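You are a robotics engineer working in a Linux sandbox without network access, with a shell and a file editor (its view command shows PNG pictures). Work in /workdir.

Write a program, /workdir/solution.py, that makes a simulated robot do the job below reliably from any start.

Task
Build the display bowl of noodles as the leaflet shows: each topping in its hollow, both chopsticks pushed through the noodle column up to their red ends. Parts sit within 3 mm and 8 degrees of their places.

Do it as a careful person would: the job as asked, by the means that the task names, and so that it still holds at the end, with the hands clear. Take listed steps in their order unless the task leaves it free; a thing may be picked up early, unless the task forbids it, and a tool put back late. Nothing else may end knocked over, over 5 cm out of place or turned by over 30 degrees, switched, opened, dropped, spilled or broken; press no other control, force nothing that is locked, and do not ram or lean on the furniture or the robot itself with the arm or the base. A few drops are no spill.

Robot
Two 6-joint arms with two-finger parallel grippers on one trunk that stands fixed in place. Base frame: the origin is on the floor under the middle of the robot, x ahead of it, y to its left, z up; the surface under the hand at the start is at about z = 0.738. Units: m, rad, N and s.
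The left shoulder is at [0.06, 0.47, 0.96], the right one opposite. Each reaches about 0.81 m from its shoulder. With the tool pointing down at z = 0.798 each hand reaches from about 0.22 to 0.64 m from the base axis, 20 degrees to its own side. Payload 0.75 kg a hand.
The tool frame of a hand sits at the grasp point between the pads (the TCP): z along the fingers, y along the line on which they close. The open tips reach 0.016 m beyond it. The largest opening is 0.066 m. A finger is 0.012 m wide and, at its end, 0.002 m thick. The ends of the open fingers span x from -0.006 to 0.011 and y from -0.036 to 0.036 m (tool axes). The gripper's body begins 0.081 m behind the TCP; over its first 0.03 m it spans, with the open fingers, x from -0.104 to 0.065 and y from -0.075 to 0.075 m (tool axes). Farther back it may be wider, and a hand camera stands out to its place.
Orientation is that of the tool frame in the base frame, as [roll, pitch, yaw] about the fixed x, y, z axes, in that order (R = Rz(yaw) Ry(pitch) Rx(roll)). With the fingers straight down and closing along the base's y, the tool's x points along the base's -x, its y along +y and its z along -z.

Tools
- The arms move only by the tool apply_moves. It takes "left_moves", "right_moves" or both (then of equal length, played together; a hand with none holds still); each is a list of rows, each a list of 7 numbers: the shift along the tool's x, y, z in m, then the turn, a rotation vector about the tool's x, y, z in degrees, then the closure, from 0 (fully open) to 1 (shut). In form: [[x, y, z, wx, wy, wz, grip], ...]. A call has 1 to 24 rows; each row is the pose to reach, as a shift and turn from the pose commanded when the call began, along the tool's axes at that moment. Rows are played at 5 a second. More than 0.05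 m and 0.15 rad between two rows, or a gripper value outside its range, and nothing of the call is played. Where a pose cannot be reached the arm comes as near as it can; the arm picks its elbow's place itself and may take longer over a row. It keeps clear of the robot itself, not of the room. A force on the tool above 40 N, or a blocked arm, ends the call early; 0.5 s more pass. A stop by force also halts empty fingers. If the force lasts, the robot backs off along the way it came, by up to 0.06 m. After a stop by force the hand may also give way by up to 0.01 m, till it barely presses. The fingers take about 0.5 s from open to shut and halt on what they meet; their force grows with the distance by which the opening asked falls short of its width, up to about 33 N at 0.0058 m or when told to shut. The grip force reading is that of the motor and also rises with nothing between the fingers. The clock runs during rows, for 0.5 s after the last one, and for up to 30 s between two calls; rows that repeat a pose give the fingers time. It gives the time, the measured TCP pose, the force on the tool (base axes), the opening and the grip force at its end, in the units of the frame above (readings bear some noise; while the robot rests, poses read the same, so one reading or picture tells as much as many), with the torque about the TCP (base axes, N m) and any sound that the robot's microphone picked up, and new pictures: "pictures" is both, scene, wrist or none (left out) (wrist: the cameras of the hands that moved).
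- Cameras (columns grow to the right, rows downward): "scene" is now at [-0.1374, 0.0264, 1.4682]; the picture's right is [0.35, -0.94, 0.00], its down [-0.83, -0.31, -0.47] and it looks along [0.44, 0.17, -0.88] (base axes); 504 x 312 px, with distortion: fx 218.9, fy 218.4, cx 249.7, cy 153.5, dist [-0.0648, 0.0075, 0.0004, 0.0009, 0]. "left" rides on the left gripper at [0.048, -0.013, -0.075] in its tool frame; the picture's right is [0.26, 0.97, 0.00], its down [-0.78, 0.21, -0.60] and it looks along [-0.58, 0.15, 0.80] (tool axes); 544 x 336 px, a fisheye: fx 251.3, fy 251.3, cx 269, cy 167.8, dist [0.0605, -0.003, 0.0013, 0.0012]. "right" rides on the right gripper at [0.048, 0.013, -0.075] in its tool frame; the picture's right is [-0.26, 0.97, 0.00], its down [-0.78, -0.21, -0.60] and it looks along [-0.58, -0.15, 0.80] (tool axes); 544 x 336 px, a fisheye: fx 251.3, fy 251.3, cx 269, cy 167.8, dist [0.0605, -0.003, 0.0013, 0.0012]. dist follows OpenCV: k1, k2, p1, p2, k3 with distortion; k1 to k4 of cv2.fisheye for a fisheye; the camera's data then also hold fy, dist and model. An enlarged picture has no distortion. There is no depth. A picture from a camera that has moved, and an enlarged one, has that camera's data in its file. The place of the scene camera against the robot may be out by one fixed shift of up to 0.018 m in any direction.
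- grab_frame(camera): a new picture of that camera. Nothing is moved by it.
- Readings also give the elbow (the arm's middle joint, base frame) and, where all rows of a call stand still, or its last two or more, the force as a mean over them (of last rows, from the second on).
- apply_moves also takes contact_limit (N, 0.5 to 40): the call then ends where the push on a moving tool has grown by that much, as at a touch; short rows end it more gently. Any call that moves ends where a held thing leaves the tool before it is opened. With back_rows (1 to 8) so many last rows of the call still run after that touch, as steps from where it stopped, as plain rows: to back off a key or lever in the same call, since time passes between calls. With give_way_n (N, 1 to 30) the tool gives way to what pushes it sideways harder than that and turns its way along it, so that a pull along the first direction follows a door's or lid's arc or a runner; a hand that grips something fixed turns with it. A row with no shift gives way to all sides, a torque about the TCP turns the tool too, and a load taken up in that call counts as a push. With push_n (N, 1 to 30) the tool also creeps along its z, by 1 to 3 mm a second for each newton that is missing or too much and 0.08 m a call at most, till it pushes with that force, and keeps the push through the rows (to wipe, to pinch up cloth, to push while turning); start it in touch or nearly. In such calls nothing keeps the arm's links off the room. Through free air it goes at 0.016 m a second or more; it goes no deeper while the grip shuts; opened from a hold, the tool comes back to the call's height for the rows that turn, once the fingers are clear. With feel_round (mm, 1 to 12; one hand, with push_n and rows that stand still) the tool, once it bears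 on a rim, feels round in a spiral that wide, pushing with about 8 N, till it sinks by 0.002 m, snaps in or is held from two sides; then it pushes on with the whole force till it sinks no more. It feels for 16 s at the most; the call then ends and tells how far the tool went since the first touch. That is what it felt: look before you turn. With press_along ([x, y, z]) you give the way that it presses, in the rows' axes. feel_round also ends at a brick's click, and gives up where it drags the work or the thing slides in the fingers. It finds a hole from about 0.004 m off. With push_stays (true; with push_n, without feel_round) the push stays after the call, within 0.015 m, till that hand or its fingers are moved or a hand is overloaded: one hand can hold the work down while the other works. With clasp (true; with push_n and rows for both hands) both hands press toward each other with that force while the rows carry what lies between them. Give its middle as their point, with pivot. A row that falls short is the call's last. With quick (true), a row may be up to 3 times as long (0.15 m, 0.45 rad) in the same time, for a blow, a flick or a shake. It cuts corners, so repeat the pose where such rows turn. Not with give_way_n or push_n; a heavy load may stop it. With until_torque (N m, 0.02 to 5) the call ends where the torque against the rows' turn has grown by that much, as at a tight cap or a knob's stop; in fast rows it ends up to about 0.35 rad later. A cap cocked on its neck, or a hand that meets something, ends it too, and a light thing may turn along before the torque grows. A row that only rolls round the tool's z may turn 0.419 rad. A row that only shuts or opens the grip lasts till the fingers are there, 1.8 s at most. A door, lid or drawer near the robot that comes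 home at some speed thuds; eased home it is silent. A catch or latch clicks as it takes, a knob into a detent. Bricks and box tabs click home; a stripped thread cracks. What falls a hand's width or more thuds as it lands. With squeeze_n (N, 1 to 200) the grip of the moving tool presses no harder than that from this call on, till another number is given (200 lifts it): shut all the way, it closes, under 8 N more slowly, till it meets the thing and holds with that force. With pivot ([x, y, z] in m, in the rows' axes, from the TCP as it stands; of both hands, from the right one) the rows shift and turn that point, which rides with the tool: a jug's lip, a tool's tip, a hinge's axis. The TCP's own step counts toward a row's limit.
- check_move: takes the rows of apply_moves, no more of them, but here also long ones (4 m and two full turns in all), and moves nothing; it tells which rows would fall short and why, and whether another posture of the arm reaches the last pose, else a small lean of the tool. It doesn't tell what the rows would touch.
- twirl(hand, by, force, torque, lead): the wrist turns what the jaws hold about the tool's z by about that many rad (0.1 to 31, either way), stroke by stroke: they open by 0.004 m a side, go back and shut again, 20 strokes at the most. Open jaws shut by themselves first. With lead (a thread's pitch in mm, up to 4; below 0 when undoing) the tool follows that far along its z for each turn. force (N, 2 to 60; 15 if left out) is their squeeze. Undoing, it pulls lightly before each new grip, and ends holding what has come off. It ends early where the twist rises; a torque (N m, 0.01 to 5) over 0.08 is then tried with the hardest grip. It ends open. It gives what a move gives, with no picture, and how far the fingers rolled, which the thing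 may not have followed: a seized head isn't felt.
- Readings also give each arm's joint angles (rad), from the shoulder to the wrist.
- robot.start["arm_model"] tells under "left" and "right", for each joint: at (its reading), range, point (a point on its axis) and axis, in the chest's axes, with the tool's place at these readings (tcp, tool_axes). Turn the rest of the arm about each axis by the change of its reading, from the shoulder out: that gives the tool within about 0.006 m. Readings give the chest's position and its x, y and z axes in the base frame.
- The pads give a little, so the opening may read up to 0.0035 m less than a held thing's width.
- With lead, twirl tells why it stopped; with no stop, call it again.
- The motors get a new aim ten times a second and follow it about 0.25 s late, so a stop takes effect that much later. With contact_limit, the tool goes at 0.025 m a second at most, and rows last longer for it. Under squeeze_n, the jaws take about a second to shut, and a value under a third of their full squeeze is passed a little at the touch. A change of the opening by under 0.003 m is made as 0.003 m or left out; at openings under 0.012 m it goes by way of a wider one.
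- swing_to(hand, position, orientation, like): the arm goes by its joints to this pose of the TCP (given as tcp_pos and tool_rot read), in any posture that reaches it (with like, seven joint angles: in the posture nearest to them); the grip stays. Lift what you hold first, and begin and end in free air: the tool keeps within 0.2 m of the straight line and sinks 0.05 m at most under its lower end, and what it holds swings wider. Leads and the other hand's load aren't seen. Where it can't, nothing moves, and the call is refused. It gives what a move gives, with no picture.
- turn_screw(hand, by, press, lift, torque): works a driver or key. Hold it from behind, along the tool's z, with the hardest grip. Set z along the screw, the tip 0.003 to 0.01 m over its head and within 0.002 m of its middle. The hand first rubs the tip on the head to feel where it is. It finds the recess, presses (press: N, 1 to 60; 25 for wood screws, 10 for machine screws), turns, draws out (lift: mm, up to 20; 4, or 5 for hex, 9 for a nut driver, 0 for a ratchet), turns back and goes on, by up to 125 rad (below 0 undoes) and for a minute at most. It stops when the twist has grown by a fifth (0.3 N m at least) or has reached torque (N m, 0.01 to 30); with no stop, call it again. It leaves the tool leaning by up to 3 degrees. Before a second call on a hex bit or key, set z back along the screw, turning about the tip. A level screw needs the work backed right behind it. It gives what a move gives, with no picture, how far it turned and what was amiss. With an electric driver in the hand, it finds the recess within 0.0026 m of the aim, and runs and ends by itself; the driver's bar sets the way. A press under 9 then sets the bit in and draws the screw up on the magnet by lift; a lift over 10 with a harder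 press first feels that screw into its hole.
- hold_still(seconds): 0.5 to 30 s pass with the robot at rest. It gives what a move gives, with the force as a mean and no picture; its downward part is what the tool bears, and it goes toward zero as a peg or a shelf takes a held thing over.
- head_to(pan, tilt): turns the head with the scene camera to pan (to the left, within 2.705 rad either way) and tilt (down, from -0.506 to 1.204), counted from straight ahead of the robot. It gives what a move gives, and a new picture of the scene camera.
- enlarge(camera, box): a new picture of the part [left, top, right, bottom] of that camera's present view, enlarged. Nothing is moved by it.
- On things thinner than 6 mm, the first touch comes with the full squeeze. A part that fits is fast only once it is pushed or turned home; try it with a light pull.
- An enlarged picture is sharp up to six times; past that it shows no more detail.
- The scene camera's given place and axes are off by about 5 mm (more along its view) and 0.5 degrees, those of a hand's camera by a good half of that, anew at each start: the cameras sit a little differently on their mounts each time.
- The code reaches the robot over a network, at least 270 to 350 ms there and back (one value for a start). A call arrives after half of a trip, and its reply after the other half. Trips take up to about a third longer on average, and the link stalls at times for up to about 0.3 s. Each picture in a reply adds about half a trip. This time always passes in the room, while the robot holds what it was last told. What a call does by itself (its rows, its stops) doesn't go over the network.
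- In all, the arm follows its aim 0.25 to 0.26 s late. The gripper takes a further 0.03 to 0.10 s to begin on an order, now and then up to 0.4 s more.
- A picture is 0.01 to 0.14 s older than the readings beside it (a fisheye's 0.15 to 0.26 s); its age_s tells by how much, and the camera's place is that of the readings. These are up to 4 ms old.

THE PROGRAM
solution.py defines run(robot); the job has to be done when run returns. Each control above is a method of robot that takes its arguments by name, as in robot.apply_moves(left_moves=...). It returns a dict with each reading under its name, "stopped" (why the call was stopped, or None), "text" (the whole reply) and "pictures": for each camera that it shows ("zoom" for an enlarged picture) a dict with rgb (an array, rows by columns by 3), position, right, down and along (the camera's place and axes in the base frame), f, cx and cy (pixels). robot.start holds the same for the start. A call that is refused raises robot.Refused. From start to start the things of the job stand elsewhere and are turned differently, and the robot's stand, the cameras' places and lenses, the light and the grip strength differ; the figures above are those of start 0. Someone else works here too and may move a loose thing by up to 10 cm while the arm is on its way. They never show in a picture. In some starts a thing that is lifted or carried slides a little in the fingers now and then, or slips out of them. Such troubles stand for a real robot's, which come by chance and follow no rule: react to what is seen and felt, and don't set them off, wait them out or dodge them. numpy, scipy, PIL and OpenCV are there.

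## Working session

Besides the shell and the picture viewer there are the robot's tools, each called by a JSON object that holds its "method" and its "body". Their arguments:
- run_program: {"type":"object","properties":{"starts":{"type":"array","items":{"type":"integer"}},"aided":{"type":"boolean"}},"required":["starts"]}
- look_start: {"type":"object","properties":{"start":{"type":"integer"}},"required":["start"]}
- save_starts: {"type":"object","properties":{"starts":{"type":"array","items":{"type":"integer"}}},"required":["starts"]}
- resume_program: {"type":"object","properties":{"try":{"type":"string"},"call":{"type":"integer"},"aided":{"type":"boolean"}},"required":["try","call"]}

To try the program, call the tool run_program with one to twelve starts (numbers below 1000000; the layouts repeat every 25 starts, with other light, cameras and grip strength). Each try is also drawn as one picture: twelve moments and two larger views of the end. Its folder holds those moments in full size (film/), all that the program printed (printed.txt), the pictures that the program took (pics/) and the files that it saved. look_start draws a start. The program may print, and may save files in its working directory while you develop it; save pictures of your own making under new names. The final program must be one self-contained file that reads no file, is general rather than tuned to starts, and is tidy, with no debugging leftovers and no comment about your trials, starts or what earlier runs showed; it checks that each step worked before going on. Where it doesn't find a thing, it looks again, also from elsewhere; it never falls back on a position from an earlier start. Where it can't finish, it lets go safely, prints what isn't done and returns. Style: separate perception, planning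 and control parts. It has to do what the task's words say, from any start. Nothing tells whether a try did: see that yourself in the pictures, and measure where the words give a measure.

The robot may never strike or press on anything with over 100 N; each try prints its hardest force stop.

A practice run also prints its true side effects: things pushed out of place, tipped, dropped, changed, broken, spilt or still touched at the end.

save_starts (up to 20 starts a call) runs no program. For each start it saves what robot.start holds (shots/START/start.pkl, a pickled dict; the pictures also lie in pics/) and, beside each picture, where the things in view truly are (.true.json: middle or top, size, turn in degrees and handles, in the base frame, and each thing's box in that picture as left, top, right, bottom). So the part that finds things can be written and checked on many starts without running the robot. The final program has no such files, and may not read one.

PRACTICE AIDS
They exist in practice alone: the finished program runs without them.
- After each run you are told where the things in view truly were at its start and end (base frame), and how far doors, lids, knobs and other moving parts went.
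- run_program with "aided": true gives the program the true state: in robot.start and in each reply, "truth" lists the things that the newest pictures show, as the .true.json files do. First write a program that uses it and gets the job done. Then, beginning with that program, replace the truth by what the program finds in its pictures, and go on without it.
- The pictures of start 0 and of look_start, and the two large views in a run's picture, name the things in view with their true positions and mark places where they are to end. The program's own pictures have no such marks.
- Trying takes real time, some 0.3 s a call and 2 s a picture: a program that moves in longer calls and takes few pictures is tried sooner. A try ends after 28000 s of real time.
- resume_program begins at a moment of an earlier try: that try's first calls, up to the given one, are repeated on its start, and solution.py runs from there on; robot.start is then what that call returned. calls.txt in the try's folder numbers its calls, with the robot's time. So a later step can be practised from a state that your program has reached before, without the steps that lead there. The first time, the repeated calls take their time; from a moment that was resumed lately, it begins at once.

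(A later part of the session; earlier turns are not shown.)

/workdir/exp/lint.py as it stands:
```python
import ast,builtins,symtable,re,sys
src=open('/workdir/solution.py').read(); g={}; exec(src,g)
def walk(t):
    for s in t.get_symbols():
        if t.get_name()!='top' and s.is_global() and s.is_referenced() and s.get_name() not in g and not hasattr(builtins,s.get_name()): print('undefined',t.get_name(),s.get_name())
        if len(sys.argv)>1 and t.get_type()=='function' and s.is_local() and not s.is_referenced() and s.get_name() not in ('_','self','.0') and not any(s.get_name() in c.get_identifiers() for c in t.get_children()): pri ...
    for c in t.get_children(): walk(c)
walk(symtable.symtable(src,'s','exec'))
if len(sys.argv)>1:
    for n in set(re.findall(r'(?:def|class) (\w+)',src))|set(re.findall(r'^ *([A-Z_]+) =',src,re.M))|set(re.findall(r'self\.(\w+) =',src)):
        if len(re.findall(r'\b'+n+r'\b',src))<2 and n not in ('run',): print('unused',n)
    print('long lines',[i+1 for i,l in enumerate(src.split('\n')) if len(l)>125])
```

```bash
cd /workdir && ls src exp | head -150 && wc -l src/*.py && cat build_exp.sh
```

```text
exp:
arm7.pkl
armfit.py
ba.py
ba7.pkl
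bowl10.pkl
bowlmap.png
carve.py
d10.py
dev.py
devlib.py
drop.py
e1.py
e2.py
e3.py
e4.py
e5.py
e6.py
fallen.pkl
flips.pkl
fr.py
geo.py
geo2.py
guesses.pkl
holl.pkl
kin0.py
lag.pkl
lag.py
lag2.py
lag3.py
lay.py
lg.py
lib.py
lint.py
mock.py
mos.pkl
rec.py
rim.pkl
s1.py
s2.py
s3.py
s4.py
s5.py
s6.py
s7.py
scenes.pkl
sfit.py
shape.py
show.py
sub.py
suspects.pkl
t_b2.py
t_b3.py
t_body.py
t_body2.py
t_bowl.py
t_c1.py
t_c2.py
t_c3.py
t_c4.py
t_c5.py
t_c6.py
t_c7.py
t_d0.py
t_d1.py
t_d2.py
t_d3.py
t_d4.py
t_d5.py
t_d6.py
t_d7.py
t_d8.py
t_f0.py
t_f1.py
t_f2.py
t_k.py
t_m1.py
t_m2.py
t_p1.py
t_p2.py
t_p3.py
t_p4.py
t_s0.py
t_s1.py
t_s10.py
t_s11.py
t_s12.py
t_s13.py
t_s2.py
t_s20.py
t_s3.py
t_s4.py
t_s5.py
t_s6.py
t_s7.py
t_s8.py
t_s9.py
top.py
tr.sh
vis0.py
x1.py
x2.py
x3.py
x4.py
x5.py
x6.py
x7.py
x8.py
x9.py

src:
00_head.py
10_geometry.py
15_shape.py
20_kit.py
25_kinematics.py
26_hand.py
27_calibration.py
28_scene.py
30_view.py
32_edges.py
34_bowl.py
36_table.py
37_fallen.py
38_eyes.py
40_room.py
42_transfers.py
44_strokes.py
46_entries.py
50_arm.py
55_hands.py
60_job.py
90_run.py
    28 src/00_head.py
   195 src/10_geometry.py
    53 src/15_shape.py
   243 src/20_kit.py
    72 src/25_kinematics.py
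    45 src/26_hand.py
    75 src/27_calibration.py
   148 src/28_scene.py
   124 src/30_view.py
   143 src/32_edges.py
   163 src/34_bowl.py
   225 src/36_table.py
   136 src/37_fallen.py
   255 src/38_eyes.py
   133 src/40_room.py
   238 src/42_transfers.py
    86 src/44_strokes.py
    47 src/46_entries.py
   161 src/50_arm.py
   388 src/55_hands.py
   152 src/60_job.py
    14 src/90_run.py
  3124 total
#!/bin/sh
cd /workdir; python3 - "$1" <<'PY'
import glob,sys
fs=sorted(glob.glob('src/[0-9]*.py'))+(['exp/dev.py','exp/%s.py'%sys.argv[1]] if sys.argv[1] else [])
open('solution.py','w').write('\n\n\n'.join(open(f).read().strip('\n') for f in fs)+'\n')
PY
python3 -c "exec(open('solution.py').read())"
python3 exp/lint.py
```

```bash
cd /workdir && cat src/00_head.py src/28_scene.py src/36_table.py
```

```text
"""Builds the display bowl of noodles with a two-armed robot.

The file has these parts: geometry, the kit and the robot as models, perception,
planning, control, and the job itself. All lengths are in metres and all poses are
4 x 4 matrices in the table frame: the base frame as the head camera sees it, levelled.
"""
import itertools
from contextlib import suppress
from dataclasses import dataclass, field, replace
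from functools import cached_property, lru_cache

import cv2
import numpy as np
from scipy.optimize import least_squares
from scipy.spatial import ConvexHull
from scipy.spatial.transform import Rotation

MM = 0.001
DEG = np.pi / 180
UP = np.array([0.0, 0.0, 1.0])


class Trouble(Exception):
    """A step did not work out; the text says what was seen or felt."""


class Halt(Trouble):
    """The robot ended a move early."""
# ======================================================================================
# The scene as a model
# ======================================================================================

@dataclass(eq=False)
class Thing:
    kind: Kind
    pose: np.ndarray

    @property
    def solids(self):
        return [(solid, self.pose) for solid in self.kind.shape.solids]

    @property
    def middle(self):
        return moved(self.pose, self.kind.shape.middle)

    @property
    def corners(self):
        return moved(self.pose, self.kind.shape.corners)

    @property
    def hover(self):
        """How far above their hold the fingertips are clear of the thing."""
        return max(40 * MM, np.ptp(self.corners[:, 2]) / 2 + 20 * MM)

    @property
    def leans(self):
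        return length(lean_of(self.pose)) > 4 * DEG

    @property
    def uprightness(self):
        """1 where the thing stands, 0 where it lies on its side and -1 where it is upside down."""
        return abs(self.pose[2, 2]) if self.kind.rolls > 1 else self.pose[2, 2]

    @property
    def level(self):
        """The table's axes at the thing's middle, in the thing's frame."""
        return inverse(self.pose) @ pose_of(self.middle)

    def turned(self, vector):
        """The thing's pose after a turn about its middle."""
        return pose_of(self.middle, turn(vector)) @ inverse(self.level)

    def distance(self, spots):
        """How far spots lie from the thing, as seen from above."""
        outline, spots = outline_around(self.corners), np.asarray(spots)[..., :2]
        sides, offsets = np.roll(outline, -1, 0) - outline, spots[..., None, :] - outline
        shares = np.clip((offsets * sides).sum(-1) / ((sides ** 2).sum(-1) + 1e-12), 0, 1)
        return length(offsets - shares[..., None] * sides).min(-1) * (inside_by(outline, spots) < 0)


@dataclass
class Scene:
    """What is known of the table: its height, outline and colour, and what stands on it.

    unseen: spots that no picture has shown. doubtful: things that are still to be looked
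    at from near. cleared: things that were suspected but not there. mishaps: the tool's
    poses at troubles. cramped: parts that no hand could take, once for each time.
    lost: for each kind, where a part of it last went missing.
    """
    table: float
    bowl: np.ndarray
    top: np.ndarray = None
    tone: np.ndarray = None
    unseen: np.ndarray = None
    loose: list = field(default_factory=list)
    seated: dict = field(default_factory=dict)
    doubtful: list = field(default_factory=list)
    cleared: list = field(default_factory=list)
    mishaps: list = field(default_factory=list)
    cramped: list = field(default_factory=list)
    lost: dict = field(default_factory=dict)

    def in_bowl(self):
        return [Thing(seat.kind, self.bowl @ pose) for seat, pose in self.seated.items()]

    def open_seats(self, kinds=KINDS):
        return [seat for seat in SEATS if seat.kind in kinds and seat not in self.seated]

    def due_seats(self):
        """The open seats of the leaflet's first unfinished step; of the column's holes, only the lower one."""
        seats = next(filter(None, map(self.open_seats, STEPS)))
        return seats[:1] if seats[0].kind is CHOPSTICK else seats

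    def over_noodles(self, thing):
        offset = thing.middle - self.bowl[:3, 3]
        return length(offset[:2]) < BOWL_RADIUS and offset[2] > -4 * MM

    def strays(self):
        """The parts that lie in the bowl but not in their places."""
        return [thing for thing in self.loose if self.over_noodles(thing)]

    def neighbours(self, thing):
        """The loose parts near a thing, the nearest first."""
        gaps = {each: each.distance(thing.middle) for each in self.loose if each is not thing and each.kind in KINDS}
        return [each for each in sorted(gaps, key=gaps.get) if gaps[each] < 60 * MM]

    def move_bowl(self, pose):
        pose = flat_pose(*pose[:2, 3], self.bowl[2, 3], yaw_of(pose))
        for thing in self.strays():
            thing.pose = pose @ inverse(self.bowl) @ thing.pose
        self.bowl = pose

    def host_of(self, seat):
        """The pose of what holds a seat, turned as the leaflet has it."""
        if seat.host is None:
            return self.bowl
        pose = self.seated.get(seat.host, seat.host.home)
        return self.bowl @ pose @ inverse(seat.host.turn_of(inverse(seat.host.home) @ pose))

    def solids(self, without=(), bowl=True):
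        things = [thing for thing in self.loose if thing not in without] + self.in_bowl() * bowl
        return [(solid, self.bowl) for solid in BOWL_SOLIDS * bowl] + [each for thing in things for each in thing.solids]

    def cover(self, view, more=()):
        """A test of which points of the bowl's surface a view does not show."""
        solids = self.solids(bowl=False) + [each for thing in self.in_bowl() + list(more) for each in thing.solids]
        hidden = in_the_way(solids, self.bowl[:3, 3], BOWL_RADIUS)
        return lambda _, points: hidden(view, points) | view.blocked(points)

    def screen(self, thing, reach=10 * MM):
        """A test of which points of a thing the other things hide from a view."""
        return in_the_way(self.solids([thing]), thing.middle, thing.kind.shape.radius + reach)

    def remoteness(self, kind, spots):
        """From 0 to 1, how far spots lie from where a part of a kind went missing."""
        return np.clip(length(spots[..., :2] - self.lost.get(kind, np.full(3, 9.0))[:2]) / 0.25 - 0.4, 0, 1)

    def missing(self, kind):
        """How many things of a kind are neither in the bowl nor known to be on the table."""
        return kind.count - sum(each.kind is kind for each in itertools.chain(self.loose, self.seated))


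def in_the_way(solids, middle, radius):
    """A test of which points within a radius of a middle are hidden from a view by solids."""
    middles = np.reshape([moved(pose, solid.middle) for solid, pose in solids], (-1, 3))
    spans = radius + np.array([solid.radius for solid, _ in solids])

    def hidden(view, points):
        way, offsets = unit(middle - view.eye), middles - view.eye
        mask = np.zeros(points.shape[:-1], bool)
        for index in np.flatnonzero((length(np.cross(offsets, way)) < spans) & ((middles - middle) @ way < spans)):
            solid, back = solids[index][0], inverse(solids[index][1])
            mask |= solid.hides(moved(back, view.eye), moved(back, points), 0.5 * MM)
        return mask

    return hidden
# ======================================================================================
# Perception: the table and what lies on it
# ======================================================================================

def disc(radius):
    return cv2.getStructuringElement(cv2.MORPH_ELLIPSE, (2 * radius + 1, 2 * radius + 1))


def regions(mask, least):
    """The connected parts of a mask that have at least so many pixels."""
    _, labels, stats, _ = cv2.connectedComponentsWithStats(mask.astype(np.uint8), connectivity=4)
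    return [labels == label for label in np.flatnonzero(stats[1:, cv2.CC_STAT_AREA] >= least) + 1]


def tone_of(colours):
    """Colours as red against green, green against blue, and lightness, all on a log scale."""
    red, green, blue = np.moveaxis(np.log(colours + 10), -1, 0)
    return np.stack([red - green, green - blue, (red + green) / 2], -1)


class TableMap:
    """A view laid flat on the table, a millimetre to the pixel, and where it shows bare table."""
    CORNER = np.array([0.16, -0.72])
    SIZE = (700, 1440)

    def __init__(self, view, height, surely_table, solids=(), from_near=False):
        self.view, self.height, self.from_near = view, height, from_near
        self.points = self.place(np.stack(np.meshgrid(*map(np.arange, self.SIZE)), -1))
        coarse = self.points[::4, ::4]
        pixels = view.project(self.points)
        self.picture = view.colours(pixels, 0.6, True)
        self.valid = (view.framed(pixels) & (self.picture.max(-1) > 2)
                      & (cv2.resize(view.blocked(coarse, 4 * MM).astype(np.float32), self.SIZE) == 0))
        light = np.log(cv2.GaussianBlur(self.picture, (0, 0), 1.0) + 20)
        slope = np.sqrt(sum((cv2.Sobel(light, -1, *way) ** 2).sum(-1) for way in ((1, 0), (0, 1)))) / 8
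        tint = light - light.mean(-1, keepdims=True)
        sample = self.valid & (inside_by(surely_table, self.points) > 0) & ~self.shadow(solids, 5)
        if sample.sum() < 3000:
            raise Trouble('the table is not in view')
        self.sharp = slope > 0.012 + 3 * np.median(slope[sample])
        plain = self.valid & ~self.sharp
        plain &= light[..., 1] > np.median(light[sample & plain, 1]) - 0.45
        plain &= length(tint - np.median(tint[sample & plain], 0)) < 0.07
        plain = cv2.morphologyEx(plain.astype(np.uint8), cv2.MORPH_OPEN, disc(3))
        self.bare = np.any([np.zeros_like(sample)] + [each for each in regions(plain, 2000)
                                                      if (each & sample).sum() > 1000], 0)
        weight = self.bare[::4, ::4, None].astype(np.float32)
        total = cv2.GaussianBlur(np.dstack([self.picture[::4, ::4] * weight, weight]), (0, 0), 14)
        total += 1e-4 * total.mean((0, 1)) + 1e-12
        self.ground = cv2.resize(total[..., :3] / total[..., 3:], self.SIZE)
        self.tone = tone_of(np.median(self.picture[self.bare], 0)) * [1, 1, 0]

    def place(self, cells):
        flat = self.CORNER + np.asarray(cells) * MM
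        return np.concatenate([flat, np.full(flat.shape[:-1] + (1,), self.height)], -1)

    def cells(self, points):
        """The cells at which the view shows points that lie above the table."""
        eye = self.view.eye
        flat = eye + (points - eye) * ((self.height - eye[2]) / np.minimum(points[..., 2] - eye[2], -MM))[..., None]
        return np.clip(np.round((flat[..., :2] - self.CORNER) / MM), -4000, 4000).astype(np.int32)

    def shadow(self, solids, margin=0):
        """Where the view shows solids."""
        mask = np.zeros(self.valid.shape, np.uint8)
        for solid, pose in solids:
            outline = cv2.convexHull(self.cells(moved(pose, solid.corners)))
            cv2.fillConvexPoly(mask, outline, 1)
            if margin:
                cv2.polylines(mask, [outline], True, 1, 2 * margin)
        return mask > 0

    def shows_gone(self, thing):
        """Whether bare table shows where a thing is thought to be."""
        shadow = self.shadow(thing.solids)
        return self.bare[shadow].sum() > 0.3 * shadow.sum()

    def outline(self, mask):
        """The convex outline of a mask, on the table."""
        corners = cv2.approxPolyDP(cv2.convexHull(cv2.findNonZero(mask.astype(np.uint8))), 2.0, True)
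        return self.place(corners[:, 0])[:, :2]


TONES = {
    FISH: (0.09, 0.0, 0.1), BAMBOO: (0.28, 0.58, 0.08), EGG: (0.1, 0.28, 0.1), PORK: (0.15, 0.15, -0.06),
    CORN: (0.27, 1.4, 0.04), ONION: (-0.33, 0.65, -0.28), MUSHROOM: (0.17, 0.14, -0.52), BUTTER: (0.06, 0.3, 0.26),
    SEAWEED: (0.0, 0.26, -1.1), COLUMN: (0.16, 0.72, 0.05), CHOPSTICK: (1.1, 0.35, -0.5),
    RACK: (0.17, 0.27, 0.07), REST: (0.23, 0.32, 0.05)}
FLAT_AXES = np.eye(3)[:2]
ON_TABLE = np.array([10 * MM, 10 * MM, 1 * MM, 0.3 * DEG, 0.3 * DEG, 20 * DEG])


def tone_likeness(kind, tones):
    wanted = np.array(TONES[kind])
    off = (tones - wanted) / (np.array([0.1, 0.11, 0.22]) + np.array([0.2, 0.35, 0.1]) * length(wanted))
    return np.exp(-0.5 * (off ** 2).sum(-1))


def standing_poses(kind, height, step):
    """The poses in which a kind may stand, at the table's origin, with its rim moved by a step."""
    count = max(2, round(2 * np.pi / kind.looks * kind.radius / step))
    return [flat_pose(0, 0, height + kind.rest, k * 2 * np.pi / kind.looks / count) for k in range(count)]


class Finder:
    """Finds things on the table: by their colour and outline first, and then by their edges."""

    def __init__(self, chart, scene):
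        self.chart, self.scene = chart, scene
        board = [thing for thing in scene.loose if thing.kind is LEAFLET]
        self.shown = chart.valid & ~chart.shadow(scene.solids(scene.loose), 1)
        self.behind = chart.shadow([each for thing in board for each in thing.solids], 3)
        self.behind |= inside_by(scene.top, chart.points) < -40 * MM * chart.from_near
        self.colours = np.maximum(chart.picture / chart.ground, 0)
        tone = tone_of(150 * self.colours) - tone_of(np.full(3, 150))
        shade = (length(tone[..., :2]) < 0.06) & (tone[..., 2] > -0.7) & (tone[..., 2] < 0.03)
        self.filled = cv2.morphologyEx((~chart.bare & ~shade).astype(np.uint8), cv2.MORPH_CLOSE, disc(2)) > 0
        self.filled &= self.shown
        for thing in scene.loose:
            if thing not in board:
                self.account_for(thing)

    def account_for(self, thing):
        """Masks a known thing, but not the places in a holder where a missing part may be."""
        shadow = self.chart.shadow(thing.solids, 1)
        held, slots = HOLDERS.get(thing.kind, (None, []))
        if held and self.scene.missing(held) > 0:
            shadow &= ~self.chart.shadow([each for slot in slots for each in Thing(held, thing.pose @ slot).solids], 3)
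        self.shown &= ~shadow
        self.filled &= self.shown

    def cells(self, points, shifts):
        cells = self.chart.cells(points + shifts[:, None])
        return np.clip(cells, 0, np.array(self.chart.SIZE) - 1) @ [1, self.chart.SIZE[0]]

    def look_at(self, kind, pose, shifts):
        """The mean tone of a kind at many shifts, and the shares of it that are filled and shown."""
        cells = self.cells(moved(pose, kind.shape.filling), shifts)
        shown = self.shown.ravel()[cells]
        count = np.maximum(shown.sum(1), 1)
        mean = np.einsum('sn,snk->sk', shown.astype(np.float32), self.colours.reshape(-1, 3)[cells]) / count[:, None]
        tone = tone_of(150 * mean) - tone_of(np.full(3, 150)) + self.scene.tone
        return tone, self.filled.ravel()[cells].sum(1) / count, shown.mean(1)

    def likeness(self, kind, pose, shifts):
        """How well a kind's colour and outline suit the picture at many shifts."""
        tone, filled, shown = self.look_at(kind, pose, shifts)
        around = moved(pose, kind.shape.middle + at_height(ring(kind.shape.radius + 7 * MM), 0))
        crowded = self.filled.ravel()[self.cells(around, shifts)].mean(1) * (kind in TOPPINGS)
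        return tone_likeness(kind, tone) * filled ** 3 * np.clip(2.5 * shown - 0.9, 0, 1) * (1 - 0.9 * crowded)

    def candidates(self, kind, count):
        """The best fits, with their scores, near the spots that look most like a kind."""
        stride = int(np.clip(np.ptp(kind.outline, axis=0).min() / 6, 3, 8))
        chosen = (self.filled & ~self.behind)[::stride, ::stride]
        spots = self.chart.points[::stride, ::stride][chosen]
        if not len(spots):
            return []
        eye = self.chart.view.eye
        poses = standing_poses(kind, self.scene.table, 9 * MM + kind.radius / 20)
        middles = [moved(pose, kind.shape.filling.mean(0) * [1, 1, 0.6]) for pose in poses]
        shifts = [eye + (spots - eye) * (eye[2] - at[2]) / (eye[2] - self.scene.table) - at for at in middles]
        scores = np.array([self.likeness(kind, *each) for each in zip(poses, shifts)])
        found = []
        while len(found) < count and scores.max() > 0.1:
            best, spot = np.unravel_index(scores.argmax(), scores.shape)
            near = length(spots - spots[spot]) < np.clip(1.2 * kind.radius, 20 * MM, 40 * MM)
            likely = np.flatnonzero(scores[:, near].max(1) > 0.45 * scores[best, spot])
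            starts = [shifted(poses[k], np.average(shifts[k][near], 0, scores[k, near] ** 8)) for k in likely]
            found.append(self.refined(kind, starts))
            covered = self.chart.shadow(found[-1][1].solids, 6)[::stride, ::stride][chosen]
            scores[:, near | covered] = 0
        return found

    def hinted(self, kind):
        """Fits where a holder has to stand for what it holds, or the other way round."""
        poses = []
        for (holder, (held, slots)), thing in itertools.product(HOLDERS.items(), self.scene.loose):
            if (kind, thing.kind) in ((holder, held), (held, holder)):
                poses += [thing.pose @ (slot if kind is held else inverse(slot)) for slot in slots]
        return [self.refined(kind, [pose]) for pose in poses]

    def refined(self, kind, starts):
        view, shape = self.chart.view, kind.shape
        hidden = self.scene.screen(Thing(kind, starts[0]), 30 * MM)
        if kind not in TOPPINGS:
            turns = [flat_pose(0, 0, 0, k * (3.3 * MM / kind.radius + 0.017)) for k in (-1, 0, 1)]
            starts = [start @ pose_of(shape.middle) @ each @ pose_of(-shape.middle) for start in starts for each in turns]
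        shifts = shift_grid(6 * MM + 0.25 * min(shape.radius, 50 * MM), 1.5 * MM, FLAT_AXES)
        fit = search_edges([view], shape, starts, shifts, 1.2 * MM, ON_TABLE, hidden, 2 if kind in TOPPINGS else 3)
        own = [(solid, fit.pose) for solid in shape.solids]
        around = self.chart.shadow(own, 7) & ~self.chart.shadow(own, 3) & self.shown
        clear = 1 - self.filled[around].sum() / (around.sum() + 1) * (kind in TOPPINGS)
        score = fit.support * self.likeness(kind, fit.pose, np.zeros((1, 3)))[0] ** 0.2 * (0.6 + 0.4 * clear)
        thing = Thing(kind, fit.pose)
        return score * all(length(each.middle - thing.middle) > 10 * MM for each in self.scene.cleared if each.kind is kind), thing

    def find(self):
        """Adds the missing things to the scene: the tall and the large first, and the surest first."""
        holders, standing = (RACK, REST), (COLUMN, SEAWEED, CHOPSTICK)
        for kinds, least in ((standing, 0.5), (holders, 0.45), (TOPPINGS, 0.55), (KINDS, 0.45), (KINDS + holders, 0.36)):
            found = [each for kind in kinds if self.scene.missing(kind) > 0
                     for each in self.candidates(kind, self.scene.missing(kind) + 4)]
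            found += [(1.3 * score, thing) for kind in kinds if self.scene.missing(kind) > 0
                      for score, thing in self.hinted(kind)]
            for score, thing in sorted(found, key=lambda pair: -pair[0]):
                shadow = self.chart.shadow(thing.solids)
                if score > least and self.scene.missing(thing.kind) > 0 and self.filled[shadow].mean() > 0.3:
                    self.scene.loose.append(thing)
                    self.account_for(thing)


def update_scene(scene, chart):
    """Strikes the things that a chart shows to be gone, adds those that it shows, and notes what stays unseen."""
    kept = [thing for thing in scene.loose if thing.kind is LEAFLET or not chart.shows_gone(thing)]
    scene.lost.update({thing.kind: thing.middle for thing in scene.loose if thing not in kept})
    scene.loose = kept[:]
    Finder(chart, scene).find()
    scene.doubtful += [thing for thing in scene.loose[len(kept):] if scene.mishaps and thing.kind in KINDS]
    columns, rows = np.clip(chart.cells(scene.unseen), 0, np.array(chart.SIZE) - 1).T
    unseen = cv2.dilate(chart.bare.astype(np.uint8), disc(3))[rows, columns] == 0
    unseen &= np.min([thing.distance(scene.unseen) for thing in scene.loose], 0) > 12 * MM
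    scene.unseen = scene.unseen[unseen & (length(scene.unseen[:, :2] - scene.bowl[:2, 3]) > BOWL_RADIUS - 15 * MM)]
```

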